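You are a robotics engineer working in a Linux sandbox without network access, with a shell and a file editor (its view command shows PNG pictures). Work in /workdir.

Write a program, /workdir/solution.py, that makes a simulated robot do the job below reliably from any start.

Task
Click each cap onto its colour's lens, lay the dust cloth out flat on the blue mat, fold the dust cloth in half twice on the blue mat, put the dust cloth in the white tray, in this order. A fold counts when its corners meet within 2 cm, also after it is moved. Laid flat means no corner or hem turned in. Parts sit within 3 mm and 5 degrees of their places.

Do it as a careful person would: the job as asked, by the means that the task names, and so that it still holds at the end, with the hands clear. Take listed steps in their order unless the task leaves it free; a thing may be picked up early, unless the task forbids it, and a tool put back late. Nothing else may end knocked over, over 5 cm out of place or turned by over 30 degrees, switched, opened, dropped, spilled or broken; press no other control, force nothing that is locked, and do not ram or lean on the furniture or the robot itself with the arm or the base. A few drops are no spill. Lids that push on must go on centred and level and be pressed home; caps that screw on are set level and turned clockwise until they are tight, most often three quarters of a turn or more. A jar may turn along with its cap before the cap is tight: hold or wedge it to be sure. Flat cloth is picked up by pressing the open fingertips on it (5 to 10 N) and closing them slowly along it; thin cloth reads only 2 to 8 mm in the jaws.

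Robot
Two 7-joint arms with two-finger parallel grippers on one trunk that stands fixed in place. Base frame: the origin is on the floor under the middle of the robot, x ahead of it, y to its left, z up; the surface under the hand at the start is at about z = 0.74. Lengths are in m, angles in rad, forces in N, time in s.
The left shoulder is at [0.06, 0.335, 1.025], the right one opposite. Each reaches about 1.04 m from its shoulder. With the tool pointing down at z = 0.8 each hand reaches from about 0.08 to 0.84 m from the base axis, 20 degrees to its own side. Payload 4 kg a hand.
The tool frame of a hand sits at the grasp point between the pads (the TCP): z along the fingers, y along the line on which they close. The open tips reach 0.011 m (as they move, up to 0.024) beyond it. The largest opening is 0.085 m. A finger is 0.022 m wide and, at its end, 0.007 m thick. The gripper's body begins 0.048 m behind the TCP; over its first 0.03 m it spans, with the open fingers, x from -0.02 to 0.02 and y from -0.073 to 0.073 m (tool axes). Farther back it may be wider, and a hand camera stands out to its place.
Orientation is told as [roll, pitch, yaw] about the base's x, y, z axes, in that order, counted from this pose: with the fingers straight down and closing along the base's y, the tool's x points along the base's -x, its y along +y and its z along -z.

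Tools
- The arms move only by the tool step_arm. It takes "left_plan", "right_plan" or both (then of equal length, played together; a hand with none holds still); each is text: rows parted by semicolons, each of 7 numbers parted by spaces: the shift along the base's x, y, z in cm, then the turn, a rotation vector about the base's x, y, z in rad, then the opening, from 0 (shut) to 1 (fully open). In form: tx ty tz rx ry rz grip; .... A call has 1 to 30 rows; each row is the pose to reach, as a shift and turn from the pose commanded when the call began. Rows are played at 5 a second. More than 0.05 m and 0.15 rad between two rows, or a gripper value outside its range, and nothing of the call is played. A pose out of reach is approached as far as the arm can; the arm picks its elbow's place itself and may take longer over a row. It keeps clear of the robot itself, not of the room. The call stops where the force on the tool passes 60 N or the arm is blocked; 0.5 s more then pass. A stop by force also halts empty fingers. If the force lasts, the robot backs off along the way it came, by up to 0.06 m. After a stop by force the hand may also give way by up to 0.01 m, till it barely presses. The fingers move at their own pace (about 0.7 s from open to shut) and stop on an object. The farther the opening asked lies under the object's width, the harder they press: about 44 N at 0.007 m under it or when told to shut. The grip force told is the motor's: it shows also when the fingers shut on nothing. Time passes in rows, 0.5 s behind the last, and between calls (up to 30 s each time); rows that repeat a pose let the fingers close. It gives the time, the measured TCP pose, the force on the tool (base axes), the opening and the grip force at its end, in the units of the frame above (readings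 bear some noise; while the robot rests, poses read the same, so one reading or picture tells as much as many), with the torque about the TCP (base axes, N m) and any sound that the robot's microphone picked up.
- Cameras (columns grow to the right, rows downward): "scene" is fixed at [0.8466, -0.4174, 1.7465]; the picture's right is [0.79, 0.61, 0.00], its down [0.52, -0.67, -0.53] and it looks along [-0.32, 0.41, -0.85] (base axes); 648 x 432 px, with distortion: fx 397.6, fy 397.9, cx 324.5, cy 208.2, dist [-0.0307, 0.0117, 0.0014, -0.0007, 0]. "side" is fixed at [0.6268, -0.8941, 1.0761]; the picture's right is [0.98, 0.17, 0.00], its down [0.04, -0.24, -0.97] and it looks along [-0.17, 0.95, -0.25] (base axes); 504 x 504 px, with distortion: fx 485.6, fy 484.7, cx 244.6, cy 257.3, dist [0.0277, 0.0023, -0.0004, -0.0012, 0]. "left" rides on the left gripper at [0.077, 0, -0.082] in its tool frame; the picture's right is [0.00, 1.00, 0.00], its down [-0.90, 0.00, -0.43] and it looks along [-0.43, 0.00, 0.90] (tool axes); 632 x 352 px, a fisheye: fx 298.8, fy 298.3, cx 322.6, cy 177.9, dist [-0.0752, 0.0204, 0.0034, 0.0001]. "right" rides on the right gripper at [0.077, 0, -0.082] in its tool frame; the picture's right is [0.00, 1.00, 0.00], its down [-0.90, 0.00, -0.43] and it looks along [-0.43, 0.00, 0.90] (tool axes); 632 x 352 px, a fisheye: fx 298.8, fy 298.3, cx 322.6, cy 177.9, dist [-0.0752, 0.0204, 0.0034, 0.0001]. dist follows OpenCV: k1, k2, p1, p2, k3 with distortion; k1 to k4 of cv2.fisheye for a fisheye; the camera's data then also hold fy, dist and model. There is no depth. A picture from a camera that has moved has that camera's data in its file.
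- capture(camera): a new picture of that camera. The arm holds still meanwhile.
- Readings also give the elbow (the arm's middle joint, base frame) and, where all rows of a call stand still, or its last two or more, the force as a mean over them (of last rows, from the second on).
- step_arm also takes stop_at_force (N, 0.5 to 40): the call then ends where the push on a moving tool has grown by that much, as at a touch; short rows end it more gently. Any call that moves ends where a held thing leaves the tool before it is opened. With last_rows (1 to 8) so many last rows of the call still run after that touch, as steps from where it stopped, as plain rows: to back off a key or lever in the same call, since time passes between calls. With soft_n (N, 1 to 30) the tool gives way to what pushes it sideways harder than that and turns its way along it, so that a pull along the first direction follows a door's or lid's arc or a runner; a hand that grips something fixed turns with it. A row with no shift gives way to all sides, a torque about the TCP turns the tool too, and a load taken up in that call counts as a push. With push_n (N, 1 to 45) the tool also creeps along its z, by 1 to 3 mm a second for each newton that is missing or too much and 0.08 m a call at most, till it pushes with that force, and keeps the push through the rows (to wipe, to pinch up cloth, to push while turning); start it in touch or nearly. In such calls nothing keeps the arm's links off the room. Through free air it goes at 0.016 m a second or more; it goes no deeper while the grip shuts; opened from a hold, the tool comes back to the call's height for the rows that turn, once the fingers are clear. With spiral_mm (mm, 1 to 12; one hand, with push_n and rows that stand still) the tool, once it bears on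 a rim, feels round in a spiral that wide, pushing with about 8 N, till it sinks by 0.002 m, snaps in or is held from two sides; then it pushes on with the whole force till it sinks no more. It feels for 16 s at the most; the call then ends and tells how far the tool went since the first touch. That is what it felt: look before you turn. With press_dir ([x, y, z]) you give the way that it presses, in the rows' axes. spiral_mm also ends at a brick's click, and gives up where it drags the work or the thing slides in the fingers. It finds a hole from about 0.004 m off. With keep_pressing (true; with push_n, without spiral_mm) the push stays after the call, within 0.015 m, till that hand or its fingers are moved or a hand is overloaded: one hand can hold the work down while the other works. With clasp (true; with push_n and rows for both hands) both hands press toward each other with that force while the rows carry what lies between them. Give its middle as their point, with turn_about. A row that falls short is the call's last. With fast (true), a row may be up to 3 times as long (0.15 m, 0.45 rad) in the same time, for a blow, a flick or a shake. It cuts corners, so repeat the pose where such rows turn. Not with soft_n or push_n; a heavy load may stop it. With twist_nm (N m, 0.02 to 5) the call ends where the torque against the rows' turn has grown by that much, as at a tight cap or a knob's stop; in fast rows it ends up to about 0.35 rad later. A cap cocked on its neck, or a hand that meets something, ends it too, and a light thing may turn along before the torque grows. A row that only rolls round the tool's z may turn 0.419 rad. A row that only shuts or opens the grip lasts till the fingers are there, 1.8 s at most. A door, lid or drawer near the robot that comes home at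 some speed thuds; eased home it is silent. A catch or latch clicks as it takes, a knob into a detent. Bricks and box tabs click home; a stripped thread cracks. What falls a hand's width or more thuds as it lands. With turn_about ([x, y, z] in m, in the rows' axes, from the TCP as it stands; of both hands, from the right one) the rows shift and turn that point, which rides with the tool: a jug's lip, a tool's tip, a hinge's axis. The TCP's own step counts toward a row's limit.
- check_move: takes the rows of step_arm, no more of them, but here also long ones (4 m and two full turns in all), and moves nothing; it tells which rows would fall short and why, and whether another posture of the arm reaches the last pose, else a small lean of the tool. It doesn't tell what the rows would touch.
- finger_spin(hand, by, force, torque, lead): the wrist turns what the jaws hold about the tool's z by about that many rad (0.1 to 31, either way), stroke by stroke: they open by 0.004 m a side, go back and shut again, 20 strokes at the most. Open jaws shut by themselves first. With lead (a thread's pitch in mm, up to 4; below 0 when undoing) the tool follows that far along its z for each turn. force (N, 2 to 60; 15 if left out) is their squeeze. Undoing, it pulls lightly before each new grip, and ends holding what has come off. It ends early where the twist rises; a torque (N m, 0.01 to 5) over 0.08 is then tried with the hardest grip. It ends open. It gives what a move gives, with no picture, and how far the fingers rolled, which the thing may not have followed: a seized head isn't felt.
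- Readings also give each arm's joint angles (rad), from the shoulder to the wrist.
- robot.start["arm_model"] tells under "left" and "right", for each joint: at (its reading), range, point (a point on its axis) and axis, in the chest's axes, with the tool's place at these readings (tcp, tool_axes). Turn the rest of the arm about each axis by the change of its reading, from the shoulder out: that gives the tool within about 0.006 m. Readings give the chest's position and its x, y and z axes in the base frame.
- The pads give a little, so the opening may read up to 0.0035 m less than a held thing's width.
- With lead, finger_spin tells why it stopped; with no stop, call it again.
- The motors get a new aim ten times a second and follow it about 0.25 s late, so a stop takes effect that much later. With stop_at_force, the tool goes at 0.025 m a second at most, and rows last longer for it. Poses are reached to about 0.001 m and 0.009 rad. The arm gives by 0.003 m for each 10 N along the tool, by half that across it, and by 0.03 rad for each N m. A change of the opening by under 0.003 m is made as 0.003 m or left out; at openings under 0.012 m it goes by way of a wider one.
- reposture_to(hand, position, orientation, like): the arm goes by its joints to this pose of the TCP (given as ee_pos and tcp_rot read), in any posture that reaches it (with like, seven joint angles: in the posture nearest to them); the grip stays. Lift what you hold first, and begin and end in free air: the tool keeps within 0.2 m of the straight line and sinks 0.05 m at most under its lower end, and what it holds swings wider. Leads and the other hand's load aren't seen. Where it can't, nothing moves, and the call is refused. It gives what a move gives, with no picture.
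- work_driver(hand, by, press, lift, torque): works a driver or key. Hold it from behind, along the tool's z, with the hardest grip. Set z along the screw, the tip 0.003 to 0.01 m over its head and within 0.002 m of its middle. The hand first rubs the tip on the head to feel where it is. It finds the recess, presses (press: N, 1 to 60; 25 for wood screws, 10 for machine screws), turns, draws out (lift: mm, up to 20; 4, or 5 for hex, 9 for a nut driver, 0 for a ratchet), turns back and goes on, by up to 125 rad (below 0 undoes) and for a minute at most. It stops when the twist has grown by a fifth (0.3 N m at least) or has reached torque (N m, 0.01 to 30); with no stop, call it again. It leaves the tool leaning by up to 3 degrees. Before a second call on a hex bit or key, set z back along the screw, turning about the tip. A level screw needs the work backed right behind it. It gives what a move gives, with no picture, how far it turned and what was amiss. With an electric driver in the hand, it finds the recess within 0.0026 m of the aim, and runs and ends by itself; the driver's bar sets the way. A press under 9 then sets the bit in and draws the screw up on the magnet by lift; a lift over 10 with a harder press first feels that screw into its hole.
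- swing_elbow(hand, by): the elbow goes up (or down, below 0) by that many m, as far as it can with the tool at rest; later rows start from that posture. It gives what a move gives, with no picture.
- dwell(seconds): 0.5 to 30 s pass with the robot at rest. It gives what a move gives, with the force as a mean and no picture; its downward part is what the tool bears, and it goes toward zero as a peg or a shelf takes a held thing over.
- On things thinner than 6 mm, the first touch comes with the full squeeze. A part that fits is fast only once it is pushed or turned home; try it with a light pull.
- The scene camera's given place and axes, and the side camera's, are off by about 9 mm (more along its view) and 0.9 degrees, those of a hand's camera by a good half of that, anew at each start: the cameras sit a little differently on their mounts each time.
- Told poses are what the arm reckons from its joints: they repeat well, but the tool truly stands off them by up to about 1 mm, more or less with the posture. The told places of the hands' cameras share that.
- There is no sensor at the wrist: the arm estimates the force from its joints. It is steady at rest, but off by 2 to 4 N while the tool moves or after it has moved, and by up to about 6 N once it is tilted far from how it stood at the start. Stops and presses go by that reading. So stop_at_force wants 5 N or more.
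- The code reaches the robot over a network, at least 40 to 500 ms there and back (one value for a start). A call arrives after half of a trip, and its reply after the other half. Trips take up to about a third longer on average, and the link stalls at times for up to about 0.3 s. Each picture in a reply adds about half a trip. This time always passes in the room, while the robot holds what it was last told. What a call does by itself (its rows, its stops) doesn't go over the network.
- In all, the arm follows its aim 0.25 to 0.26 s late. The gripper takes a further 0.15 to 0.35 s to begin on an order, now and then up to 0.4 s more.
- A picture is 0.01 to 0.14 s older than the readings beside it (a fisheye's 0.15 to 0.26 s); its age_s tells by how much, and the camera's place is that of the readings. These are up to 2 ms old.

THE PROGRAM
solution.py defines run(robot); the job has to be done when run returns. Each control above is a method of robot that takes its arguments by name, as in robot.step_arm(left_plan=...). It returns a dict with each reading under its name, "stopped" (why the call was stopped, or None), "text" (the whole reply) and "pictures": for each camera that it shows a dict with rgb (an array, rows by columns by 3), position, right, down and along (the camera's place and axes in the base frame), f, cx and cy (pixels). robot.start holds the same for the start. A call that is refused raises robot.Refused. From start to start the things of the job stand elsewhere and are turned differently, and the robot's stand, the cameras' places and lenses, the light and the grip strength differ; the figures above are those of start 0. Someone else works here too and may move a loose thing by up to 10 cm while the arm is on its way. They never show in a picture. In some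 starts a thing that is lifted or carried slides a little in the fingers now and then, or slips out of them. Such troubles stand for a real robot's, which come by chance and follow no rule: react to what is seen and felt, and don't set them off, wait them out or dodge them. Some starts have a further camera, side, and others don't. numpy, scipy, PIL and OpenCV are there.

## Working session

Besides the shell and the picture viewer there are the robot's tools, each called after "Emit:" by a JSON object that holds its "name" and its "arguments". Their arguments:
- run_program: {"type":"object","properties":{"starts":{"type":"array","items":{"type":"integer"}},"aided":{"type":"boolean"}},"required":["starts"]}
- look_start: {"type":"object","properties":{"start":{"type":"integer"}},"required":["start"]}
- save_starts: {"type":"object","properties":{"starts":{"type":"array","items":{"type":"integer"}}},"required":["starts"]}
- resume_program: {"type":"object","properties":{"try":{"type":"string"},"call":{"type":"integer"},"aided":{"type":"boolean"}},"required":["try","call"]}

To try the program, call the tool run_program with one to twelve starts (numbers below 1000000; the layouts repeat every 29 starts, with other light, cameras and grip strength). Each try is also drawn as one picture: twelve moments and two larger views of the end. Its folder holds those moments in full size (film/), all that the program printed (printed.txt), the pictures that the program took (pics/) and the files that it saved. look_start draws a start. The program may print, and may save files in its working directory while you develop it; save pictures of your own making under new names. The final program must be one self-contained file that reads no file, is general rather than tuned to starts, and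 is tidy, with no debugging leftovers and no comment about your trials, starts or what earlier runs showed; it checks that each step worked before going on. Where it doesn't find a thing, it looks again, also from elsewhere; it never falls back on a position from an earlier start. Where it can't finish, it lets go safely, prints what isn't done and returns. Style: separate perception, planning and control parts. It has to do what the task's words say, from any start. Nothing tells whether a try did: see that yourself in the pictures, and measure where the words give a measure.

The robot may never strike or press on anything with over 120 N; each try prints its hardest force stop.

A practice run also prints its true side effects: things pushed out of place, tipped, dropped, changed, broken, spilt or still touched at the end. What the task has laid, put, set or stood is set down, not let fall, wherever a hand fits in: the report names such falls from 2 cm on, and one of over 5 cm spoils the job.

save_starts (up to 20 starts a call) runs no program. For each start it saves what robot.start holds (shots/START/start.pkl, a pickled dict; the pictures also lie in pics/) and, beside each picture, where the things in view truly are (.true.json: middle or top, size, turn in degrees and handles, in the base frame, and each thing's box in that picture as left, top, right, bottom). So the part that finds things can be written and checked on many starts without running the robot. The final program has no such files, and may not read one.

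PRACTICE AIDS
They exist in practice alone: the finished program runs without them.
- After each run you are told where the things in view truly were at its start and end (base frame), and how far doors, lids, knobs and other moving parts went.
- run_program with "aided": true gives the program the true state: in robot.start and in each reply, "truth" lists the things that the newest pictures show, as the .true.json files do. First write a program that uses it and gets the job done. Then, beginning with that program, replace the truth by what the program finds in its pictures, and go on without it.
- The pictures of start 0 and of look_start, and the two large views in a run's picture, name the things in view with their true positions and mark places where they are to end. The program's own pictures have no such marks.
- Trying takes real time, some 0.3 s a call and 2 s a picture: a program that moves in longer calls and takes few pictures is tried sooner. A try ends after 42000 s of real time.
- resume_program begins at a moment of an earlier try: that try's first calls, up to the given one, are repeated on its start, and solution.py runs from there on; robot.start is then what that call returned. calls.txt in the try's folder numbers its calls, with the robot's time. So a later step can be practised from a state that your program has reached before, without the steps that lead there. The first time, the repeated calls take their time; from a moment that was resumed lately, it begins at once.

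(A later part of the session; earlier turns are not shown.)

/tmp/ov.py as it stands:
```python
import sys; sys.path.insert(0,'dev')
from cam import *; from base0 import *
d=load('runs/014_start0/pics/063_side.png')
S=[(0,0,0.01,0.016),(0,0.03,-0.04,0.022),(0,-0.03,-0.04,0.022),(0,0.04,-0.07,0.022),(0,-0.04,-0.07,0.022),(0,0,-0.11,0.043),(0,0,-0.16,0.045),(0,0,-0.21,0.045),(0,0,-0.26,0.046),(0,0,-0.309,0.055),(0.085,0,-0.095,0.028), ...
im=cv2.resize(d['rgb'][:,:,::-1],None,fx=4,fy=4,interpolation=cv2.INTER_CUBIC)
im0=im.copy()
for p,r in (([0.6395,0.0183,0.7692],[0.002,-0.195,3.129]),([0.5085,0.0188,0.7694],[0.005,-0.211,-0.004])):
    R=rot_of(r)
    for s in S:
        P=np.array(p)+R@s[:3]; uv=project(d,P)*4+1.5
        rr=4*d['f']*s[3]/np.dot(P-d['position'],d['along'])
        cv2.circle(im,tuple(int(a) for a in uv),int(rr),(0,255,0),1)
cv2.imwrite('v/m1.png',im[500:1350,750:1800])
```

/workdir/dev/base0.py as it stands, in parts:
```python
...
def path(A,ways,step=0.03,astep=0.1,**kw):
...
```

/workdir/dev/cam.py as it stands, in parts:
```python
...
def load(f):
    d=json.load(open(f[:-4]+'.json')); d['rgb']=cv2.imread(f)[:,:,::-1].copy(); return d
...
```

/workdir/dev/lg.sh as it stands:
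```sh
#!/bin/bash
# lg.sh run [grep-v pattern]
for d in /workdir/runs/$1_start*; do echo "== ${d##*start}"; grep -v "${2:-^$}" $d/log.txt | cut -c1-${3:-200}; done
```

```bash
cd /workdir && dev/lg.sh 072 "straighten\|joints" 190
```

```text
== 0
 CLOTH overview t26 [472 -53 743] [631 -12.0 743] [796 290 761] [654 249 743]  open 0.39 top 0.775
flat? False (- - - -) area 0.370
spread (1.1900 4.5900 5.0600) ([629 -15.5] [471 -55])
 pinch 0.000 (2.97 0.00) ((r c0 w0.0 [-15.9 21 22]))
 again ([465 -74] 0.2231)
 CLOTH again t45 [466 -71 743] [630 -17.0 743] [790 287 762] [650 245 743]  open 0.40 top 0.775
 pinch 0.000 (2.95 0.00) ((r c0 w2.3 [-13.9 0.4 -0.1]))
 pinch 0.000 (2.90 -0.30) ((l c1 w1.6 [-13.1 31 7.5]))
 again ([634 -26] 0.3397)
 CLOTH again t80 [470 -53 772] [632 -26 743] [775 269 763] [634 221 743]  open 0.36 top 0.800
 pinch 0.000 (3.23 -0.30) ((l c1 w2.3 [-7.1 7.3 14.8]))
 laid ((l c1 w2.1 [-6.8 10.5 12.0]) (r c0 w2.3 [-11.3 0.6 0.4]))
 CLOTH overview t112 [875 -95 743] [871 183 743] [478 196 743] [486 -102 743]  open 1.00 top 0.755
flat? True (0.00 0.28 0.35 0.20 [391 292] -0.0250) area 1.001
 pinch 0.000 (1.57 0.00 -1.56 0.00) ((l c2 w0.0 [-10.2 188 20]) (r c3 w2.3 [-29 -171 19.5]))
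 off left [7.9 0.0] (0.1863 -0.2021)
TROUBLE the fingers missed the middle of an edge
 CLOTH then t132 [870 -91 743] [861 196 743] [465 182 743] [494 -114 743]  open 0.99 top 0.754
 CLOTH overview t150 [870 -91 743] [861 196 743] [465 182 743] [494 -114 743]  open 0.99 top 0.754
flat? False (0.15 0.13 - 0.17) area 0.989
 stroke (([801 155] [738 103])) (([1.1 -0.5 6.7] [742 104 744]))
 CLOTH overview t166 [873 -89 743] [784 154 743] [465 182 743] [494 -114 743]  open 0.85 top 0.769
 stroke (([810 -48] [743 -1.4])) (([0.5 -1.7 6.9] [745 -3.0 744]))
 CLOTH overview t180 [818 -44 743] [793 162 743] [459 182 743] [496 -114 743]  open 0.77 top 0.783
  STEP t=183.9  (GAP -0.025) l [0.7755, 0.1495, 0.8155] F[-1.4, 5.8, 0.3] w0.0000 | r [0.7991, -0.0367, 0.8145] F[0.8, -7.7, -1.0] w0.0000
  STEP t=184.9  (GAP -0.024) l [0.7766, 0.1516, 0.7747] F[0.0, 14.5, 1.7] w0.0000 | r [0.7999, -0.0347, 0.7746] F[-1.4, -14.9, 2.8] w0.0000
  STEP t=188.7  (GAP -0.025) l [0.871, 0.1627, 0.7663] F[-2.8, -1.0, 4.9] w0.0000 | r [0.8676, -0.077, 0.7669] F[-0.8, 3.5, 5.8] w0.0000
 stroke (([781 144] [884 177]) ([804 -30] [883 -89])) (([-2.8 -1.0 4.9] [880 163 744]) ([-0.8 3.5 5.8] [878 -76 745]))
 CLOTH overview t195 [889 -89 743] [882 184 744] [484 191 743] [491 -108 743]  open 0.99 top 0.768
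flat? False (0.19 0.10 0.29 0.27 [394 280] -0.0120) area 0.990
 stroke (([820 155] [756 103])) (([0.3 0.2 6.0] [759 105 744]))
 CLOTH overview t209 [888 -89 743] [803 168 743] [484 191 743] [491 -108 743]  open 0.90 top 0.771
 stroke (([826 -50] [760 -2.4])) (([0.2 -0.7 4.4] [762 -1.8 744]))
 CLOTH overview t224 [833 -46 743] [826 170 743] [467 189 743] [497 -108 743]  open 0.83 top 0.778
  STEP t=226.8  (GAP -0.035) l [0.8073, 0.1546, 0.816] F[-1.0, 4.8, 0.1] w0.0000 | r [0.8132, -0.0349, 0.816] F[0.2, -5.3, 1.9] w0.0000
  STEP t=228.0  (GAP -0.035) l [0.808, 0.1556, 0.7702] F[0.6, 8.7, -0.3] w0.0000 | r [0.8141, -0.0332, 0.7711] F[-1.6, -9.4, 3.1] w0.0000
  STEP t=231.8  (GAP -0.035) l [0.8737, 0.172, 0.7664] F[-2.0, -3.3, 5.8] w0.0000 | r [0.8703, -0.0765, 0.7669] F[-3.9, 1.7, 6.9] w0.0000
 stroke (([814 151] [884 182]) ([820 -30] [883 -84])) (([-2.0 -3.3 5.8] [883 172 744]) ([-3.9 1.7 6.9] [881 -76 745]))
 CLOTH overview t239 [890 -91 743] [892 189 744] [495 201 743] [493 -97 743]  open 0.99 top 0.759
flat? False (0.05 0.20 0.29 0.23 [393 285] -0.0091) area 0.998
spread (3.3200 8.0300) ([494 202] [492 -99])
 pinch 0.000 (3.15 0.00) ((r c3 w2.3 [-10.5 0.8 0.1]))
 match 0.111
TROUBLE it has been moved
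 CLOTH then t261 [884 -103 743] [878 190 744] [480 180 743] [494 -77 775]  open 0.98 top 0.792
 CLOTH overview t283 [884 -103 743] [878 190 744] [480 180 743] [494 -116 743]  open 1.00 top 0.750
flat? True (0.18 0.30 0.30 0.22 [390 290] -0.0154) area 1.005
 pinch 0.003 (1.59 0.00 -1.55 0.00) ((l c1 w2.3 [-23 -177 18.8]) (r c0 w2.3 [-14.2 173 19.8]))
 off left [0.5 0.0] (0.1771 -0.1781)
 off right [-3.1 -0.1] (0.1728 -0.1790)
 CLOTH half t316 [496 -124 747] [403 157 725] 21:7 30:4 open 0.51 top 0.772
half [532 49 380 199 301] True ([-0.4 3.0] [-1.9 -1.1 0.1 2.0 3.8] 531)
 scoop overhang 0.0344 (r c1 w2.9 [-12.8 0.4 -17.5])
 lower moved ([-5.0 16.2] [1.3 2.1])
  landed [1.3 1.3] [4.3 12.0] [3.8 15.6] [2.6 4.0]
  released [7.2 -4.9] [-2.8 6.6] [15.3 -6.6] [9.0 -3.6]
 CLOTH overview t364 [505 -126 743] [491 -120 750] 10:17 20:9 21:23 30:3 31:16 32:7 open 0.27 top 0.771
folded [557 -26 406 201 150] area 1.070 False ([1.5 6.0] [-5.5 -2.9 0.5 406 572] 595)
TROUBLE the second fold is askew
 CLOTH then t364 [505 -126 743] [491 -120 750] 10:17 20:9 21:23 30:3 31:16 32:7 open 0.27 top 0.771
DONE False
== 10
 CLOTH overview t24 [554 -204 743] [687 -106 743] [722 237 761] [605 144 743]  open 0.39 top 0.775
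flat? False (- - - -) area 0.363
spread (1.1600 3.2900 4.3600 6.5000) ([688 -108] [555 -206])
 pinch 0.000 (3.32 0.00) ((r c0 w2.5 [-12.8 0.7 0.7]))
 pinch 0.018 (3.29 -0.30) ((l c1 w2.0 [-7.4 12.8 2.9]))
 laid ((l c1 w2.0 [-24 3.0 8.0]) (r c0 w2.5 [-10.1 0.4 2.4]))
 CLOTH overview t64 [871 -153 743] [873 137 743] [477 152 743] [473 -147 743]  open 1.00 top 0.750
flat? True (0.17 0.15 0.41 0.05 [392 288] -0.0283) area 0.995
 pinch 0.000 (1.53 0.00 -1.58 0.00) ((l c1 w2.8 [-24 -176 19.0]) (r c3 w2.5 [-23 -172 22]))
 off left [0.2 -0.0] (0.1771 -0.1774)
 off right [0.7 -0.0] (0.1762 -0.1749)
 CLOTH half t94 [497 -132 744] [399 145 727] 21:5 30:4 open 0.52 top 0.769
half [532 43 408 199 300] True ([-0.3 2.0] [-1.7 -1.2 0.0 1.6 2.2] 513)
 scoop overhang 0.0360 (r c1 w2.8 [-14.3 0.7 -19.1])
 lower moved ([-6.1 15.1] [-0.1 -5.9])
  landed [-2.3 -0.0] [2.3 10.0] [1.2 14.1] [0.6 2.9]
  released [-0.9 0.3] [-4.2 4.5] [-3.1 0.5] [1.5 2.5]
 CLOTH overview t141 [502 -140 743] [497 -138 748] 10:7 20:4 21:5 30:4 31:7 32:5 open 0.27 top 0.769
folded [552 -33 476 200 151] area 1.063 False ([0.9 6.6] [-6.3 -1.4 0.9 520 686] 844)
TROUBLE the second fold is askew
 CLOTH then t141 [502 -140 743] [497 -138 748] 10:7 20:4 21:5 30:4 31:7 32:5 open 0.27 top 0.769
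 CLOTH overview t155 [502 -140 743] [497 -138 748] 10:7 20:4 21:5 30:4 31:7 32:5 open 0.27 top 0.769
flat? False (- - - -) area 0.266
 pinch 0.000 (-1.57 0.00) ((r c1 w3.6 [-21 -1.6 -0.9]))
 CLOTH overview t182 [664 -66 743] [690 -203 745] [695 -210 747] [715 30 753] 21:9 open 0.23 top 0.803
flat? False (- - - -) area 0.223
 pinch 0.000 (1.57 -0.10) ((l c3 w3.1 [-31 -22 2.8]))
 CLOTH overview t208 [643 44 745] [709 19.0 743] 10:71 20:85 21:18 30:67 31:31 32:47 open 0.21 top 0.797
flat? False (- - - -) area 0.200
spread (1.6800 3.8900 3.9000 4.5000 5.7900 10.7400) ([709 210] [727 -10.1])
 pinch 0.000 (4.40 -0.10) ((r c2 w5.9 [-4.4 -0.4 1.8]))
 again ([720 -18.7] 0.4159)
 CLOTH again t225 [642 43 743] [705 7.0 743] 10:73 20:89 21:16 30:68 31:44 32:51 open 0.21 top 0.796
 pinch 0.000 (4.56 -0.02) ((r c1 w3.1 [-11.3 -0.9 2.5]))
 pinch 0.000 (-1.39 -0.30) ((l c3 w2.0 [-153 -11.0 -23]))
TROUBLE a move was refused: row 1 steps farther than a row can; nothing moved
 CLOTH then t259 [491 -192 801] [503 -141 1050] [545 -172 743] [521 56 743] 20:82 open 0.17 top 1.062
 CLOTH overview t283 [731 -43 744] [677 -184 743] [650 37 743] [492 102 743]  open 0.44 top 0.795
flat? False (- - - -) area 0.425
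spread (1.4000 1.5500 2.7300 2.8900 4.3900 4.5200 10.4900 11.4600) ([718 47] [688 -203])
 pinch 0.000 (4.23 0.00) ((r c1 w3.9 [-1.8 -0.1 2.4]))
 pinch 0.024 (4.01 -0.30) ((l c2 w3.1 [-37 -13.9 -22]))
 laid ((l c2 w3.1 [-39 -12.6 -15.3]) (r c1 w3.6 [-2.1 -0.5 0.6]))
 CLOTH overview t326 [618 -204 743] [869 -138 743] [863 86 747] [619 115 743]  open 0.78 top 0.774
flat? False (- - - -) area 0.766
spread (1.5300 1.5900 1.6000 2.3500 3.8300 5.7100 12.5700 13.8800) ([892 -124] [619 -206])
 pinch 0.000 (3.30 0.00) ((r c0 w2.5 [-14.4 0.4 -0.7]))
 pinch 0.001 (2.86 -0.72) ((l c1 w2.5 [-19.9 45 14.9]))
 laid ((l c1 w2.5 [-54 16.3 6.8]) (r c0 w2.5 [-10.9 -0.6 0.1]))
 CLOTH overview t369 [872 -147 743] [843 71 743] [607 146 744] [495 -63 743]  open 0.84 top 0.769
flat? False (0.12 0.20 - -) area 0.837
 pinch 0.000 (1.57 0.00) ((l c2 w2.5 [-84 -74 19.3]))
 CLOTH overview t394 [664 -119 743] [688 -127 743] [684 212 746] [638 99 743] 10:25 open 0.30 top 0.802
flat? False (- - - -) area 0.282
spread (2.8500 3.5000 4.6800 4.8200 5.6400 7.0500 8.2600 8.7900) ([738 206] [641 97])
 pinch 0.002 (1.81 0.30) ((r c3 w0.0 [-2.1 28 29]))
 again ([645 115] 0.0872)
 CLOTH again t418 [664 -120 743] [688 -126 743] [705 214 746] [645 117 743] 10:25 open 0.30 top 0.800
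 pinch 0.000 (1.58 0.25) ((r c3 w0.0 [4.8 29 25]))
  STEP t=430.7  (GAP -0.003) r [0.6711, 0.1141, 0.899] F[-1.9, -0.6, 1.5] w0.0851
 again ([658 122] 0.1491)
 CLOTH again t432 [664 -120 743] [688 -126 743] [730 211 746] [657 122 743] 10:25 open 0.30 top 0.800
  STEP t=433.2  (GAP 0.002) r [0.6823, 0.1153, 0.8188] F[0.5, 0.2, 0.2] w0.0384
 pinch 0.000 (1.40 0.25) ((r c3 w0.0 [17.8 42 23]))
  STEP t=445.2  (GAP -0.006) r [0.6833, 0.1162, 0.9008] F[0.0, -0.1, 2.0] w0.0851
 again ([660 121] 0.2015)
 CLOTH again t446 [664 -120 743] [688 -126 743] [732 210 746] [658 121 743] 10:25 open 0.31 top 0.799
  STEP t=448.1  (GAP 0.008) r [0.6835, 0.1147, 0.8185] F[-3.0, 0.4, 0.5] w0.0389
 pinch 0.000 (1.54 0.30) ((r c3 w0.0 [8.4 40 24]))
  STEP t=463.3  (GAP 0.014) r [0.6835, 0.1151, 0.8992] F[-1.9, 0.3, 1.1] w0.0851
 again ([659 122] 0.2705)
 CLOTH again t464 [664 -120 743] [688 -126 743] [732 211 746] [657 124 743] 10:25 open 0.31 top 0.799
TROUBLE the fingers got no hold of a corner
 CLOTH then t464 [664 -120 743] [688 -126 743] [732 211 746] [657 124 743] 10:25 open 0.31 top 0.799
  STEP t=465.9  (GAP 0.015) l [0.6154, 0.162, 1.1139] F[-0.2, -1.6, 0.0] w0.0851
DONE False
== 11
 CLOTH overview t23 [534 -180 743] [676 -97 743] [760 236 761] [631 159 743]  open 0.38 top 0.775
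flat? False (- - - -) area 0.366
spread (1.2300 2.8100 4.5700 6.1300) ([675 -97] [534 -180])
 pinch 0.000 (3.21 0.00) ((r c0 w2.3 [-11.3 0.6 3.3]))
 pinch 0.000 (3.14 -0.30) ((l c1 w2.3 [-16.7 7.2 13.6]))
 laid ((l c1 w2.3 [-8.9 12.0 11.5]) (r c0 w2.3 [-5.8 0.9 4.5]))
 CLOTH overview t72 [856 -164 743] [891 120 746] [495 175 743] [464 -123 743]  open 1.00 top 0.754
flat? False (0.17 0.25 0.21 0.25 [390 288] -0.0099) area 0.997
 stroke (([824 85] [753 45])) (([1.2 2.1 4.3] [756 45 745]))
 CLOTH overview t85 [858 -162 743] [798 110 743] [495 175 743] [464 -123 743]  open 0.89 top 0.774
 stroke (([796 -114] [739 -56])) (([2.1 -0.4 6.0] [742 -57 744]))
 CLOTH overview t98 [814 -99 743] [820 107 743] [486 174 743] [469 -125 743]  open 0.80 top 0.783
  STEP t=100.4  (GAP -0.044) l [0.8007, 0.098, 0.814] F[-0.4, 10.0, -0.7] w0.0000 | r [0.7985, -0.0905, 0.8147] F[1.1, -7.6, -1.5] w0.0000
  STEP t=101.2  (GAP -0.044) l [0.8036, 0.0974, 0.7755] F[-0.5, 18.5, 0.7] w0.0000 | r [0.7998, -0.0903, 0.7754] F[2.7, -16.8, -0.3] w0.0000
  STEP t=104.8  (GAP -0.044) l [0.87, 0.1295, 0.7681] F[-2.8, 0.4, 5.5] w0.0000 | r [0.8731, -0.1004, 0.767] F[-0.6, 0.7, 5.2] w0.0000
 stroke (([807 90] [883 148]) ([803 -82] [888 -119])) (([-2.8 0.4 5.5] [879 130 746]) ([-0.6 0.7 5.2] [883 -100 745]))
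  STEP t=105.5  (GAP 0.012) l [0.8684, 0.1321, 0.7925] F[-0.7, 1.0, -0.5] w0.0000 | r [0.8712, -0.1031, 0.7908] F[0.5, 0.7, -1.4] w0.0000
 CLOTH overview t111 [893 -110 743] [890 141 743] [493 163 743] [494 -136 743]  open 0.96 top 0.768
flat? False (0.18 - 0.20 0.37) area 0.953
 stroke (([825 113] [759 64])) (([2.1 0.8 5.9] [763 64 745]))
 CLOTH overview t125 [892 -111 743] [803 115 745] [493 163 743] [494 -136 743]  open 0.85 top 0.771
 stroke (([821 -89] [757 -38])) (([1.8 0.2 5.1] [761 -38 744]))
 CLOTH overview t139 [843 -59 743] [831 120 743] [483 162 743] [498 -137 743]  open 0.81 top 0.782
  STEP t=141.4  (GAP -0.038) l [0.8166, 0.1174, 0.8144] F[0.9, 17.9, -1.6] w0.0000 | r [0.8254, -0.0642, 0.8155] F[-1.3, -17.5, -1.3] w0.0000
  STEP t=142.4  (GAP -0.044 left hand out of reach, approached as far as the arm can: row 2 (row 2: the arm would meet the other arm; short by 0.01 m and 0.0 rad)) l [0.8187, 0.1241, 0.7792]
TROUBLE an arm could not go on
 CLOTH then t142 [843 -59 743] [831 120 743] [483 162 743] [498 -137 743]  open 0.81 top 0.782
  STEP t=144.9 stopped in row 5 (left hand): the arm was blocked (hand on the other arm); the commanded pose is now the measu (GAP -0.026 left hand out of reach, approached as far as the arm
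== 2
 CLOTH overview t28 [497 -265 743] [652 -212 743] [798 99 763] [656 49 743]  open 0.39 top 0.775
flat? False (- - - -) area 0.368
spread (1.2200 2.2000 4.5100 5.2900) ([650 -212] [494 -268])
 pinch 0.000 (2.99 0.00) ((r c0 w2.5 [-10.6 0.4 0.6]))
 pinch 0.000 (2.94 -0.30) ((l c1 w2.5 [-3.8 13.0 11.6]))
 laid ((l c1 w2.5 [-0.3 13.5 10.3]) (r c0 w2.5 [-7.3 0.4 0.6]))
 CLOTH overview t81 [866 -170 743] [888 118 743] [492 153 743] [470 -145 744]  open 1.00 top 0.749
flat? True (0.16 0.31 0.28 0.19 [392 287] -0.0128) area 0.995
 pinch 0.000 (1.48 0.00 -1.64 0.00) ((l c1 w2.5 [-22 -177 20]) (r c3 w2.5 [-20 -174 18.9]))
 off left [-3.9 0.3] (0.1805 -0.1728)
 off right [-0.1 0.0] (0.1755 -0.1758)
 CLOTH half t116 [498 -175 744] [404 104 718] 21:4 30:3 open 0.52 top 0.768
half [530 -2.9 405 198 300] True ([-0.7 1.8] [-1.8 -1.2 -0.0 1.4 2.1] 496)
 scoop overhang 0.0372 (r c1 w2.5 [-15.4 0.7 -17.9])
 lower moved ([-5.7 0.1] [1.4 4.1])
  landed [1.6 -6.6] [7.4 10.4] [5.0 12.5] [1.4 -4.4]
  released [2.5 -7.0] [4.4 3.0] [8.7 5.6] [3.2 -5.2]
 CLOTH overview t168 [503 -181 744] [501 -171 750] 10:12 20:14 21:6 30:3 31:9 32:12 open 0.26 top 0.773
folded [557 -75 466 197 151] area 1.031 False ([-2.0 6.5] [-3.9 -1.6 0.4 480 685] 823)
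TROUBLE the second fold is askew
 CLOTH then t168 [503 -181 744] [501 -171 750] 10:12 20:14 21:6 30:3 31:9 32:12 open 0.26 top 0.773
 CLOTH overview t184 [503 -181 744] [501 -171 750] 10:12 20:14 21:6 30:3 31:9 32:12 open 0.26 top 0.773
flat? False (- - - -) area 0.258
 pinch 0.000 (-1.57 0.00) ((r c1 w3.1 [-5.7 -1.9 -3.1]))
 CLOTH overview t213 [618 -99 745] [666 -249 743] 21:15 30:42 open 0.32 top 0.799
flat? False (- - - -) area 0.309
spread (2.6600 3.2100 4.5100 6.4500 6.7300 8.7300) ([645 57] [666 -252])
 pinch 0.000 (3.48 0.00) ((r c1 w2.8 [-10.6 -1.1 8.8]))
 pinch 0.000 (-3.74 -0.30) ((l c0 w2.8 [5.2 117 26]))
 laid ((l c0 w2.8 [43 108 -23]) (r c1 w2.8 [-9.2 1.0 8.0]))
 CLOTH overview t260 [733 70 744] [871 -164 743] [574 -29 751] [708 107 743] 30:45 open 0.52 top 0.768
flat? False (- - - -) area 0.531
spread (1.2500 4.6400 5.6900 10.0200) ([714 141] [894 124])
  STEP t=265.2  (GAP 0.007 right hand out of reach, approached as far as the arm can: row 11 (row 11: the arm would meet the other arm; short by 0.018 m and 0.052 rad)) r [0.8623, 0.0881, 0.
TROUBLE an arm could not go on
 CLOTH then t265 [733 70 744] [871 -164 743] [574 -29 751] [708 107 743] 30:45 open 0.52 top 0.768
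  STEP t=266.6  (GAP 0.010) l [0.613, 0.1085, 1.1131] F[0.2, -1.1, -2.1] w0.0851
 CLOTH overview t284 [733 70 744] [871 -164 743] [574 -29 751] [708 107 743] 30:45 open 0.52 top 0.768
flat? False (- - - -) area 0.531
spread (1.1300 4.5800 5.6500) ([714 141] [893 124])
  STEP t=288.4  (GAP 0.011 right hand out of reach, approached as far as the arm can: row 11 (row 11: the arm would meet the other arm; short by 0.01 m and 0.035 rad)) r [0.8657, 0.0924, 0.8
TROUBLE an arm could not go on
 CLOTH then t288 [733 70 744] [871 -164 743] [574 -29 751] [708 107 743] 30:45 open 0.52 top 0.768
  STEP t=290.0  (GAP 0.011) l [0.6133, 0.1082, 1.1134] F[0.7, 0.1, 0.8] w0.0848
DONE False
== 4
 CLOTH overview t26 [506 -194 743] [668 -167 743] [862 118 761] [715 91 743]  open 0.39 top 0.775
flat? False (- - - -) area 0.368
spread (1.2800 4.2700 5.4200) ([667 -167] [502 -194])
 pinch 0.000 (2.76 0.00) ((r c0 w2.5 [-9.5 0.4 0.9]))
 pinch 0.000 (2.78 -0.30) ((l c1 w2.5 [-10.2 7.6 16.6]))
 laid ((l c1 w2.5 [-6.8 14.0 10.9]) (r c0 w2.5 [-7.1 0.8 0.7]))
 CLOTH overview t73 [842 -178 743] [878 112 744] [482 160 743] [448 -137 743]  open 1.00 top 0.749
flat? True (0.06 0.18 0.22 0.19 [392 290] -0.0049) area 0.999
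 pinch 0.000 (1.44 0.00 -1.68 0.00) ((l c2 w2.5 [-14.6 179 18.8]) (r c3 w2.5 [-24 -173 20]))
 off left [-1.9 0.2] (0.1774 -0.1735)
 off right [0.3 -0.0] (0.1755 -0.1749)
 CLOTH half t104 [501 -169 746] [405 111 730] 21:4 30:2 open 0.51 top 0.770
half [537 3.4 389 198 299] True ([-1.1 1.0] [-1.7 -1.2 -0.0 1.2 2.1] 495)
 scoop overhang 0.0315 (r c1 w2.5 [-15.6 0.6 -13.0])
 lower moved ([-4.5 6.9] [0.3 4.2])
  landed [-1.6 -1.0] [3.6 8.7] [3.0 12.3] [-1.2 -0.1]
  released [5.1 -8.2] [-0.5 9.4] [15.1 -2.7] [6.8 -6.8]
 CLOTH overview t154 [509 -174 745] [497 -160 750] 10:19 20:12 21:20 30:3 31:18 32:9 open 0.27 top 0.775
folded [565 -66 441 197 154] area 1.055 False ([-1.6 9.8] [-3.9 -2.2 0.7 505 686] 808)
TROUBLE the second fold is askew
 CLOTH then t154 [509 -174 745] [497 -160 750] 10:19 20:12 21:20 30:3 31:18 32:9 open 0.27 top 0.775
 CLOTH overview t169 [509 -174 745] [497 -160 750] 10:19 20:12 21:20 30:3 31:18 32:9 open 0.27 top 0.775
flat? False (- - - -) area 0.264
 pinch 0.000 (-1.57 0.00) ((r c1 w0.9 [-11.0 -21 14.0]))
TROUBLE the fingers closed on nothing
 CLOTH then t187 [504 -178 743] [497 -160 753] 10:22 20:11 21:15 30:6 31:18 32:5 open 0.26 top 0.774
 CLOTH overview t199 [504 -178 743] [497 -160 753] 10:22 20:11 21:15 30:6 31:18 32:5 open 0.26 top 0.774
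flat? False (- - - -) area 0.261
 pinch 0.000 (-1.57 0.00) ((r c2 w3.1 [-85 -140 19.2]))
 CLOTH overview t229 [618 -75 743] [689 -200 743] 21:40 30:12 open 0.28 top 0.798
flat? False (- - - -) area 0.269
spread (1.0300 1.0500 1.3900 1.9600 2.8400 3.2900 4.1200 8.9000 9.2300 11.0400 12.7800) ([682 27] [710 -264])
 pinch 0.000 (-1.46 0.00) ((r c2 w4.0 [24 48 21]))
  STEP t=256.1  (left hand out of reach, approached as far as the arm can: row 1 (row 1: joint 4 at its end (1 is at the shoulder); short by 0.0 m and 0.0 rad)) l [0.66, 0.0155, 0.7713] F[0.
 pinch 0.000 (-1.46 -0.30) ((l c3 w0.0 [-99 -38 0.1]))
  STEP t=266.5  (left hand out of reach, approached as far as the arm can: row 1 (row 1: joint 4 at its end (1 is at the shoulder); short by 0.033 m and 0.0 rad)) l [0.6591, 0.014, 0.7999] F
TROUBLE an arm could not go on
 CLOTH then t266 [620 -80 743] [700 -201 743] 21:40 30:11 open 0.27 top 0.809
  STEP t=268.6  (left hand out of reach, approached as far as the arm can: row 2 (row 2: joint 4 at its end (1 is at the shoulder); short by 0.034 m and 0.0 rad)) l [0.6581, 0.0118, 0.8107] 
== 5
 CLOTH overview t23 [527 -262 743] [684 -214 743] [839 92 763] [696 47 743]  open 0.39 top 0.775
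flat? False (- - - -) area 0.370
spread (1.2300 4.7000 5.1300) ([683 -213] [526 -262])
 pinch 0.000 (2.99 0.00) ((r c0 w2.3 [-9.3 1.0 0.8]))
 pinch 0.018 (2.88 -0.35) ((l c1 w2.3 [-8.4 8.1 16.8]))
 laid ((l c1 w2.3 [-7.0 12.5 12.2]) (r c0 w2.3 [-7.5 1.0 0.9]))
 CLOTH overview t71 [863 -176 743] [888 110 744] [494 154 743] [467 -144 743]  open 1.00 top 0.751
flat? True (0.18 0.06 0.16 0.22 [391 287] -0.0152) area 0.989
 pinch 0.000 (1.46 0.00 -1.65 0.00) ((l c2 w2.9 [-18.9 177 18.6]) (r c3 w2.9 [-23 -172 19.1]))
 off left [-0.8 0.1] (0.1775 -0.1759)
 off right [0.9 -0.1] (0.1748 -0.1730)
 CLOTH half t101 [502 -174 744] [404 104 722] 21:7 30:6 open 0.52 top 0.771
half [535 4.0 403 197 301] True ([-1.6 3.2] [-1.4 -1.1 0.0 1.4 2.2] 498)
 scoop overhang 0.0349 (r c1 w2.9 [-10.0 -0.0 -21])
 lower moved ([-4.6 -0.4] [-1.8 3.6])
  landed [-1.0 -5.3] [4.4 16.2] [4.9 14.9] [0.3 0.6]
  released [3.0 -5.9] [1.0 7.8] [16.8 1.5] [4.0 -0.9]
 CLOTH overview t148 [505 -175 744] [498 -163 747] 10:14 20:16 21:17 30:5 31:9 32:13 open 0.26 top 0.772
folded [565 -70 385 196 151] area 1.058 False ([-2.8 6.8] [-4.0 -1.7 1.0 483 645] 829)
TROUBLE the second fold is askew
 CLOTH then t148 [505 -175 744] [498 -163 747] 10:14 20:16 21:17 30:5 31:9 32:13 open 0.26 top 0.772
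 CLOTH overview t162 [505 -175 744] [498 -163 747] 10:14 20:16 21:17 30:5 31:9 32:13 open 0.26 top 0.772
flat? False (- - - -) area 0.265
 pinch 0.000 (-1.57 0.00) ((r c2 w2.9 [-9.3 -0.3 -11.6]))
 CLOTH overview t187 [642 -113 743] [674 -255 749] 21:9 30:22 open 0.33 top 0.788
flat? False (- - - -) area 0.326
spread (0.8800 3.5600 4.1500 4.2400 4.2600 4.9300 5.8000 5.8900 7.5300 7.6700 7.8300 8.7500) ([764 -188] [674 -253])
 pinch 0.000 (3.81 0.00) ((r c2 w3.2 [-2.6 0.4 1.4]))
  STEP t=201.4  (GAP -0.015) l [0.7467, -0.1664, 0.8193] F[1.6, 1.7, 0.9] w0.0389
  STEP t=203.0  (GAP -0.019 left hand out of reach, approached as far as the arm can: row 2 (row 2: the arm would meet the other arm; short by 0.025 m and 0.0 rad)) l [0.7449, -0.1673, 0.796
TROUBLE an arm could not go on
 CLOTH then t203 [640 -116 743] [664 -236 770] 21:9 30:22 open 0.32 top 0.804
  STEP t=205.1 stopped in row 5 (left hand): the arm was blocked (hand on the other arm); the commanded pose is now the measu (GAP -0.038) l [0.7144, -0.1593, 0.8467] F[0.9, -0.3, -2.0] w0.0
== 6
 CLOTH overview t27 [540 -264 743] [694 -205 743] [821 115 762] [683 57 743]  open 0.39 top 0.775
flat? False (- - - -) area 0.371
spread (1.3000 2.3100 4.5900 5.3700) ([693 -206] [540 -264])
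 pinch 0.000 (3.14 0.00) ((r c0 w1.5 [-3.6 6.3 12.8]))
 again ([533 -277] 0.4099)
 CLOTH again t49 [537 -271 759] [693 -212 743] [812 109 763] [678 49 743]  open 0.38 top 0.775
 pinch 0.000 (3.16 0.00) ((r c0 w3.0 [-5.0 1.2 -13.2]))
 pinch 0.000 (3.02 -0.37) ((l c1 w0.0 [-26 48 10.8]))
 again None
 CLOTH again t79 [536 -258 787] [666 -226 743] [799 92 764] [667 32 743]  open 0.34 top 0.810
TROUBLE the fingers got no hold of a corner
 CLOTH then t79 [536 -258 787] [666 -226 743] [799 92 764] [667 32 743]  open 0.34 top 0.810
 CLOTH overview t100 [523 -282 756] [674 -225 743] [800 92 764] [667 32 743]  open 0.38 top 0.772
flat? False (- - - -) area 0.359
spread (1.9800 2.4100 4.6600 6.2000) ([674 -225] [520 -287])
 pinch 0.000 (3.21 0.00) ((r c0 w3.0 [-14.6 1.9 4.9]))
 pinch 0.000 (2.94 -0.37) ((l c1 w2.2 [-9.9 6.2 16.5]))
 laid ((l c1 w2.2 [-9.9 11.9 10.9]) (r c0 w3.0 [-12.0 2.0 7.6]))
 CLOTH overview t155 [869 -219 743] [886 57 743] [488 81 743] [497 -218 743]  open 0.97 top 0.762
flat? False (0.07 0.18 - 0.06) area 0.945
 stroke (([817 36] [752 -13.7])) (([1.5 1.0 5.3] [756 -13.1 745]))
 CLOTH overview t170 [882 -213 743] [798 31 743] [488 81 743] [497 -218 743]  open 0.87 top 0.775
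 stroke (([817 -165] [752 -115])) (([4.1 -0.8 6.3] [755 -116 745]))
 CLOTH overview t185 [836 -166 743] [825 35 743] [475 79 743] [498 -219 743]  open 0.80 top 0.777
  STEP t=187.8  (GAP -0.030) l [0.8072, 0.0257, 0.8169] F[0.6, 11.1, 0.7] w0.0000 | r [0.8175, -0.1599, 0.8172] F[1.8, -10.3, 1.1] w0.0000
  STEP t=189.0  (GAP -0.033) l [0.807, 0.0229, 0.7712] F[-4.1, 21.4, -0.4] w0.0000 | r [0.818, -0.1614, 0.7705] F[3.9, -19.9, 0.4] w0.0000
  STEP t=192.8  (GAP -0.033) l [0.8657, 0.0482, 0.7666] F[-4.2, -2.3, 6.8] w0.0000 | r [0.87, -0.1796, 0.7676] F[0.4, 0.3, 4.8] w0.0000
 stroke (([811 15.7] [883 64]) ([823 -151] [883 -202])) (([-4.2 -2.3 6.8] [877 48 745]) ([0.4 0.3 4.8] [879 -180 745]))
  STEP t=193.8  (GAP 0.012) l [0.8639, 0.0494, 0.7878] F[-2.5, 3.1, -2.5] w0.0000 | r [0.8689, -0.1818, 0.7916] F[1.7, -0.1, -0.5] w0.0000
 CLOTH overview t200 [889 -187 743] [885 60 744] [488 85 743] [493 -215 743]  open 0.97 top 0.762
flat? False (0.20 0.10 - 0.26) area 0.956
 stroke (([815 50] [752 -3.3])) (([0.6 2.6 7.3] [756 -2.2 745]))
 CLOTH overview t214 [890 -190 743] [796 39 744] [488 85 743] [493 -215 743]  open 0.88 top 0.779
 stroke (([824 -154] [757 -107])) (([3.7 -0.6 5.3] [759 -108 745]))
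 CLOTH overview t229 [832 -153 743] [814 38 743] [484 84 743] [494 -215 743]  open 0.78 top 0.783
  STEP t=232.2  (GAP -0.030) l [0.8013, 0.0315, 0.817] F[-0.7, 19.8, -0.8] w0.0000 | r [0.8153, -0.1535, 0.8176] F[0.8, -16.4, 0.6] w0.0000
  STEP t=233.7  (GAP -0.033) l [0.8055, 0.0267, 0.7751] F[-4.9, 31.9, -5.3] w0.0000 | r [0.8171, -0.1532, 0.7754] F[10.6, -32.4, 3.4] w0.0000
  STEP t=237.4  (GAP -0.032) l [0.8559, 0.0401, 0.7652] F[-6.3, 0.2, 9.7] w0.0000 | r [0.8623, -0.1608, 0.7681] F[0.7, 3.2, 6.9] w0.0000
 stroke (([802 16.4] [884 70]) ([816 -137] [882 -196])) (([-6.3 0.2 9.7] [866 40 744]) ([0.7 3.2 6.9] [871 -162 746]))
  STEP t=239.1  (GAP -0.019) l [0.8561, 0.0465, 0.786] F[-2.0, 2.7, -0.7] w0.0000 | r [0.8606, -0.165, 0.7926] F[0.6, 1.4, -0.2] w0.0000
  STEP t=240.9  (GAP -0.012) l [0.856, 0.0471, 0.8541] F[0.7, -0.3, -3.6] w0.0000 | r [0.8603, -0.1647, 0.8613] F[3.3, 0.7, -0.2] w0.0000
  STEP t=243.6  (GAP 0.008) l [0.6133, 0.0494, 1.0709] F[-0.8, 0.6, 0.9] w0.0851 | r [0.6133, -0.2708, 1.0709] F[1.8, 1.2, 1.2] w0.0851
 CLOTH overview t245 [877 -169 743] [816 44 744] [484 84 743] [494 -215 743]  open 0.86 top 0.780
flat? False (0.28 0.14 - 0.18) area 0.851
spread (0.4800 3.5800 8.0500) ([814 43] [878 -169])
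 pinch 0.000 (-3.96 -0.75) ((r c0 w2.2 [9.6 -0.6 -0.9]))
 pinch 0.000 (-4.21 -0.35) ((l c1 w1.9 [-24 -15.6 1.7]))
 laid ((l c1 w1.9 [-21 -17.2 -1.5]) (r c0 w1.9 [11.8 -11.8 2.3]))
 CLOTH overview t291 [861 -203 750] [891 88 744] [498 141 743] [467 -156 743]  open 1.00 top 0.750
flat? True (0.19 0.42 0.31 0.21 [392 293] 0.0018) area 1.003
 pinch 0.000 (1.43 0.00 -1.69 0.00) ((l c1 w2.2 [-24 -172 19.8]) (r c3 w2.2 [-22 -172 21]))
 off left [-3.2 0.5] (0.1785 -0.1721)
 off right [-1.3 0.2] (0.1718 -0.1744)
 CLOTH half t326 [497 -222 743] [405 62 727] 21:6 30:6 open 0.51 top 0.768
half [532 -46 393 198 300] True ([-1.0 1.7] [-1.4 -1.2 0.1 1.3 4.2] 498)
 scoop overhang 0.0367 (r c1 w2.2 [-14.6 0.6 -14.3])
 lower moved ([-1.0 17.7] [2.7 1.5])
  landed [-0.3 -1.3] [7.0 10.6] [3.0 13.8] [2.9 2.6]
  STEP t=358.1  (right hand out of reach, approached as far as the arm can: row 3 (row 3: joint 4 at its end (1 is at the shoulder); short by 0.009 m and 0.0 rad)) r [0.4716, -0.2019, 0.7742
TROUBLE an arm could not go on
 CLOTH then t358 [510 -220 743] [507 -212 748] 10:10 20:13 21:7 30:5 31:5 32:8 open 0.25 top 0.781
  STEP t=362.2  (right hand out of reach, approached as far as the arm can: row 2 (row 2: joint 4 at its end (1 is at the shoulder); short by 0.02 m and 0.0 rad)) r [0.4696, -0.2024, 0.7769]
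== 8
 CLOTH overview t26 [528 -75 743] [683 -23 743] [826 291 760] [685 240 743]  open 0.39 top 0.776
flat? False (- - - -) area 0.371
spread (1.2500 4.4600 5.1500) ([683 -25] [527 -78])
 pinch 0.000 (3.01 0.00) ((r c0 w2.3 [-12.0 0.3 0.6]))
 pinch 0.000 (2.93 -0.30) ((l c1 w2.3 [-14.4 9.6 6.2]))
 laid ((l c1 w2.3 [-13.9 6.8 10.0]) (r c0 w2.3 [-10.7 0.9 1.0]))
 CLOTH overview t73 [860 -102 743] [867 171 743] [478 216 743] [463 -83 743]  open 1.00 top 0.753
flat? False (0.00 0.06 - 0.31) area 1.004
 stroke (([815 148] [747 103])) (([1.9 1.6 4.9] [749 103 745]))
 CLOTH overview t87 [861 -99 743] [808 136 743] [478 216 743] [463 -83 743]  open 0.90 top 0.767
 stroke (([801 -54] [740 0.8])) (([5.0 -4.1 6.9] [743 0.1 744]))
 CLOTH overview t100 [813 -64 743] [810 136 743] [474 215 743] [467 -84 743]  open 0.81 top 0.778
  STEP t=103.2  (GAP -0.044) l [0.7939, 0.1323, 0.8168] F[1.1, 10.9, -1.7] w0.0000 | r [0.7978, -0.0554, 0.8164] F[1.3, -12.3, -0.7] w0.0000
  STEP t=104.2  (GAP -0.044) l [0.793, 0.1303, 0.7705] F[2.2, 22.0, 0.5] w0.0000 | r [0.7974, -0.0564, 0.7705] F[1.0, -20.0, -0.3] w0.0000
  STEP t=107.8  (GAP -0.044) l [0.8613, 0.164, 0.7677] F[-0.6, -0.1, 5.5] w0.0000 | r [0.8592, -0.0629, 0.7667] F[-0.4, 0.9, 7.4] w0.0000
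 stroke (([798 122] [873 185]) ([801 -47] [875 -82])) (([-0.6 -0.1 5.5] [870 165 745]) ([-0.4 0.9 7.4] [869 -63 745]))
  STEP t=108.7  (GAP 0.007) l [0.859, 0.165, 0.7913] F[0.8, 0.2, 0.0] w0.0000 | r [0.8582, -0.0652, 0.7909] F[3.0, -0.6, -0.2] w0.0000
  STEP t=110.5  (GAP 0.010) l [0.8591, 0.1659, 0.8623] F[1.2, -0.2, 0.4] w0.0000 | r [0.8586, -0.0656, 0.8608] F[1.4, 0.5, -1.3] w0.0000
 CLOTH overview t115 [878 -74 743] [881 181 744] [486 212 743] [481 -87 743]  open 0.97 top 0.772
flat? False (0.15 0.17 - 0.14) area 0.970
 stroke (([820 162] [754 113])) (([2.2 0.8 5.0] [757 113 745]))
 CLOTH overview t130 [878 -74 743] [816 138 743] [486 212 743] [481 -87 743]  open 0.87 top 0.768
 stroke (([817 -41] [753 9.4])) (([6.0 -2.0 5.4] [756 9.0 744]))
 CLOTH overview t143 [827 -23 743] [819 138 743] [479 212 743] [484 -88 743]  open 0.77 top 0.788
  STEP t=145.9  (GAP -0.039) l [0.8066, 0.1477, 0.8178] F[2.7, 27.9, -0.4] w0.0000 | r [0.8158, -0.0282, 0.8179] F[-0.9, -28.0, -1.0] w0.0000
  STEP t=146.8 stopped in row 2 (left hand): the arm was blocked (hand on the other arm); the commanded pose is now the measu (GAP -0.038) l [0.8057, 0.1458, 0.8154] F[1.3, -0.2, -0.8] w0.00
TROUBLE an arm could not go on
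 CLOTH then t147 [827 -23 743] [819 138 743] [479 212 743] [484 -88 743]  open 0.77 top 0.788
  STEP t=148.9  (GAP -0.026) l [0.7928, 0.1503, 0.901] F[-0.8, 1.4, -0.3] w0.0260
  STEP t=150.8  (GAP -0.019) r [0.7995, -0.0326, 0.9013] F[1.0, -0.5, -0.9] w0.0260
 CLOTH overview t163 [827 -23 743] [819 138 743] [479 212 743] [484 -88 743]  open 0.77 top 0.788
flat? False (0.02 - - 0.18) area 0.771
spread (3.3300 7.9800 11.7500) ([481 211] [483 -89])
 pinch 0.000 (3.14 0.00) ((r c3 w2.3 [-10.2 0.7 0.1]))
 match 0.112
TROUBLE it has been moved
 CLOTH then t182 [837 -19.0 743] [819 138 743] [460 189 743] [486 -67 775]  open 0.79 top 0.789
 CLOTH overview t202 [838 -19.0 743] [819 138 743] [460 190 743] [480 -105 743]  open 0.82 top 0.785
flat? False (0.17 - - 0.24) area 0.813
spread (3.6400 7.7600 11.4900) ([458 188] [480 -107])
 pinch 0.000 (3.21 0.00) ((r c3 w2.3 [-12.5 -0.1 0.0]))
 match 0.078
TROUBLE it has been moved
 CLOTH then t221 [844 -14.0 743] [820 137 743] [446 170 743] [479 -85 774]  open 0.83 top 0.789
DONE False
```

```bash
cd /workdir && cat dev/ov.py dev/zoom.py dev/t_res2.py dev/lib.py | head -90; for s in 8 11 6 0; do ls runs/072_start$s/pics | grep png | tr '\n' ' ' | cut -c1-700; echo; done; python3 - <<'E'
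import json
t=json.load(open('/workdir/start0/pics/000_scene.true.json')) if __import__('os').path.exists('/workdir/start0/pics/000_scene.true.json') else None
import glob
f=sorted(glob.glob('/workdir/shots/*/pics/*scene*.true.json'))[0]
t=json.load(open(f)); t=t if isinstance(t,list) else t.get('things',t)
for x in t:
    if 'cloth' in str(x.get('name')): print(x)
E
```

```text
from lib import *
# ov.py run cols cell start:cam:index ... : top views of the mat
ims=[];lab=[]
for a in sys.argv[4:]:
    s,cam,k=a.split(':'); f=sorted(glob.glob(f'/workdir/runs/{sys.argv[1]}_start{s}/pics/*{cam}.png'))[int(k)]
    v=View(load(f),np.zeros(6)); yc=things(int(s)%29)['blue mat']['top'][1]
    ch=Chart((0.36,yc-0.27),(0.92,yc+0.27),float(sys.argv[3]))
    ims.append((ch.draw(v,v.smooth,0.744)[:,:,::-1]*255).astype(np.uint8).copy()); lab.append(s+' '+f.split('/')[-1][:-4])
montage(ims,int(sys.argv[2]),'v/m1.png',1,lab)
import sys,glob,cv2,numpy as np
sys.path.insert(0,'/workdir/dev')
from lib import *
# zoom.py cols size run_start:cam:index[:x,y,half] ... : the picture round a place on the table
ims=[];lab=[]; size=int(sys.argv[2])
for a in sys.argv[3:]:
    r,cam,k,*rest=a.split(':'); f=sorted(glob.glob(f'/workdir/runs/{r}/pics/*{cam}.png'))[int(k)]
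    x,y,h=map(float,rest[0].split(',')) if rest else (0.58,-0.03,0.16)
    v=View(load(f),np.zeros(6)); P=v.project(np.array([[x+i*h,y+j*h,0.745] for i in(-1,1) for j in(-1,1)]))
    c=v.project(np.array([x,y,0.75])); n=int(np.ptp(P,axis=0).mean()); im=cv2.getRectSubPix(cv2.imread(f),(n,n),tuple(map(float,c)))
    ims.append(cv2.resize(im,(size,size),interpolation=cv2.INTER_CUBIC)); lab.append(r+' '+f.split('/')[-1][:-4])
montage(ims,int(sys.argv[1]),'/workdir/v/m1.png',1,lab)
import pickle,re
from lib import *
ims=[];lab=[]
for r in sys.argv[2:]:
    d=pickle.load(open(f'runs/{r}/site.pkl','rb')); mat=Rectangle(*d['mat'])
    L=[l for l in open(f'runs/{r}/log.txt') if 'CLOTH overview' in l][-1]
    c=np.array([[float(x) for x in m.split()] for m in re.findall(r'\[([^\]]*)\]',L)])/1000; c0=c[c[:,2].argmin()][:2] if 0 else c[0][:2]
    k=len(glob.glob(f'runs/{r}/pics/*right.png'))-1
    v=View(load(sorted(glob.glob(f'runs/{r}/pics/*right.png'))[k]),d['mounts']['right'])
    o=Outline([v],mat); R=Rectangle.around(o.border); ax=R.axes
    g=np.stack(np.meshgrid(np.arange(-0.03,0.24,0.001),np.arange(0.19,-0.05,-0.001)),-1)@ax+c0
    px=v.project(np.dstack([g,np.full(g.shape[:2],0.748)])).astype(np.float32)
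    im=cv2.remap(v.smooth,px[...,0],px[...,1],cv2.INTER_CUBIC); m=np.median(im[80:150,60:180],axis=(0,1))
    im=np.clip((im-m)*3+m*0.8,0,1); im=(im[:,:,::-1]*255).astype(np.uint8).copy()
    for y in (0,125,149): cv2.line(im,(0,190-y),(20,190-y),(255,255,255),1); cv2.line(im,(250,190-y),(270,190-y),(255,255,255),1)
    for p in c: q=(p[:2]-c0)@ax.T*1000; cv2.circle(im,(int(30+q[0]),int(190-q[1])),2,(0,255,0),-1)
    ims.append(im); lab.append(r[:3]+r[9:]+' %.0fx%.0f'%(R.length*1000,R.width*1000))
montage(ims,int(sys.argv[1]),'v/m1.png',1,lab)
import sys,glob,json,pickle; sys.path.insert(0,'/workdir/dev'); sys.path.insert(0,'/workdir')
from cam import load; from layouts import things; from montage import montage
for _f in sorted(glob.glob('/workdir/src/[0-8]*.py')): exec(compile(open(_f).read(),_f,'exec'))
000_left.png 000_right.png 000_scene.png 000_side.png 004_left.png 005_right.png 009_left.png 010_right.png 013_left.png 014_right.png 018_left.png 019_right.png 023_left.png 024_right.png 029_right.png 038_left.png 051_left.png 052_right.png 062_left.png 063_right.png 073_left.png 075_right.png 085_left.png 086_right.png 096_left.png 097_right.png 106_left.png 107_right.png 118_left.png 119_right.png 124_right.png 132_left.png 142_left.png 143_right.png 147_right.png 155_left.png 

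000_left.png 000_right.png 000_scene.png 000_side.png 003_left.png 004_right.png 008_left.png 009_right.png 013_left.png 014_right.png 017_left.png 018_right.png 022_left.png 023_right.png 028_right.png 037_left.png 049_left.png 050_right.png 060_left.png 061_right.png 071_left.png 072_right.png 082_left.png 083_right.png 092_left.png 093_right.png 103_left.png 104_right.png 

000_left.png 000_right.png 000_scene.png 000_side.png 003_left.png 004_right.png 008_left.png 009_right.png 013_left.png 014_right.png 018_left.png 019_right.png 023_left.png 024_right.png 029_right.png 039_right.png 044_right.png 053_left.png 063_left.png 073_left.png 074_right.png 080_right.png 089_left.png 101_left.png 102_right.png 111_left.png 112_right.png 122_left.png 123_right.png 132_left.png 133_right.png 142_left.png 143_right.png 153_left.png 154_right.png 163_left.png 164_right.png 168_right.png 176_left.png 187_left.png 188_right.png 192_left.png 193_right.png 198_left.png 199_right.png 207_right.png 216_left.png 217_right.png 

000_left.png 000_right.png 000_scene.png 000_side.png 003_left.png 004_right.png 008_left.png 009_right.png 013_left.png 014_right.png 018_left.png 019_right.png 023_left.png 024_right.png 029_right.png 039_right.png 044_right.png 053_left.png 063_left.png 068_left.png 081_left.png 082_right.png 087_left.png 088_right.png 093_left.png 094_right.png 106_left.png 107_right.png 117_left.png 118_right.png 127_left.png 128_right.png 138_left.png 139_right.png 148_left.png 149_right.png 158_left.png 159_right.png 168_left.png 169_right.png 174_right.png 182_left.png 190_left.png 191_right.png 195_left.png 196_right.png 201_left.png 202_right.png 210_right.png 219_left.png 220_right.png 230_left.pn

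{'name': 'dust cloth', 'centre': [0.632, 0.123, 0.751], 'corners': [[0.691, 0.296, 0.749], [0.472, -0.053, 0.743], [0.557, -0.065, 0.75], [0.803, 0.276, 0.755]], 'top_z': 0.775, 'own_corners': [[0.472, -0.053, 0.743], [0.631, -0.012, 0.743], [0.796, 0.29, 0.761], [0.654, 0.249, 0.743]], 'lies_open': 0.39, 'box': [298, 197, 460, 261]}
```

```bash
cd /workdir && python3 dev/ov.py 072 4 0.0015 8:left:7 8:right:7 11:left:7 11:right:7 6:left:11 6:right:12 0:left:9 0:left:12
```

```text
(no output)
```

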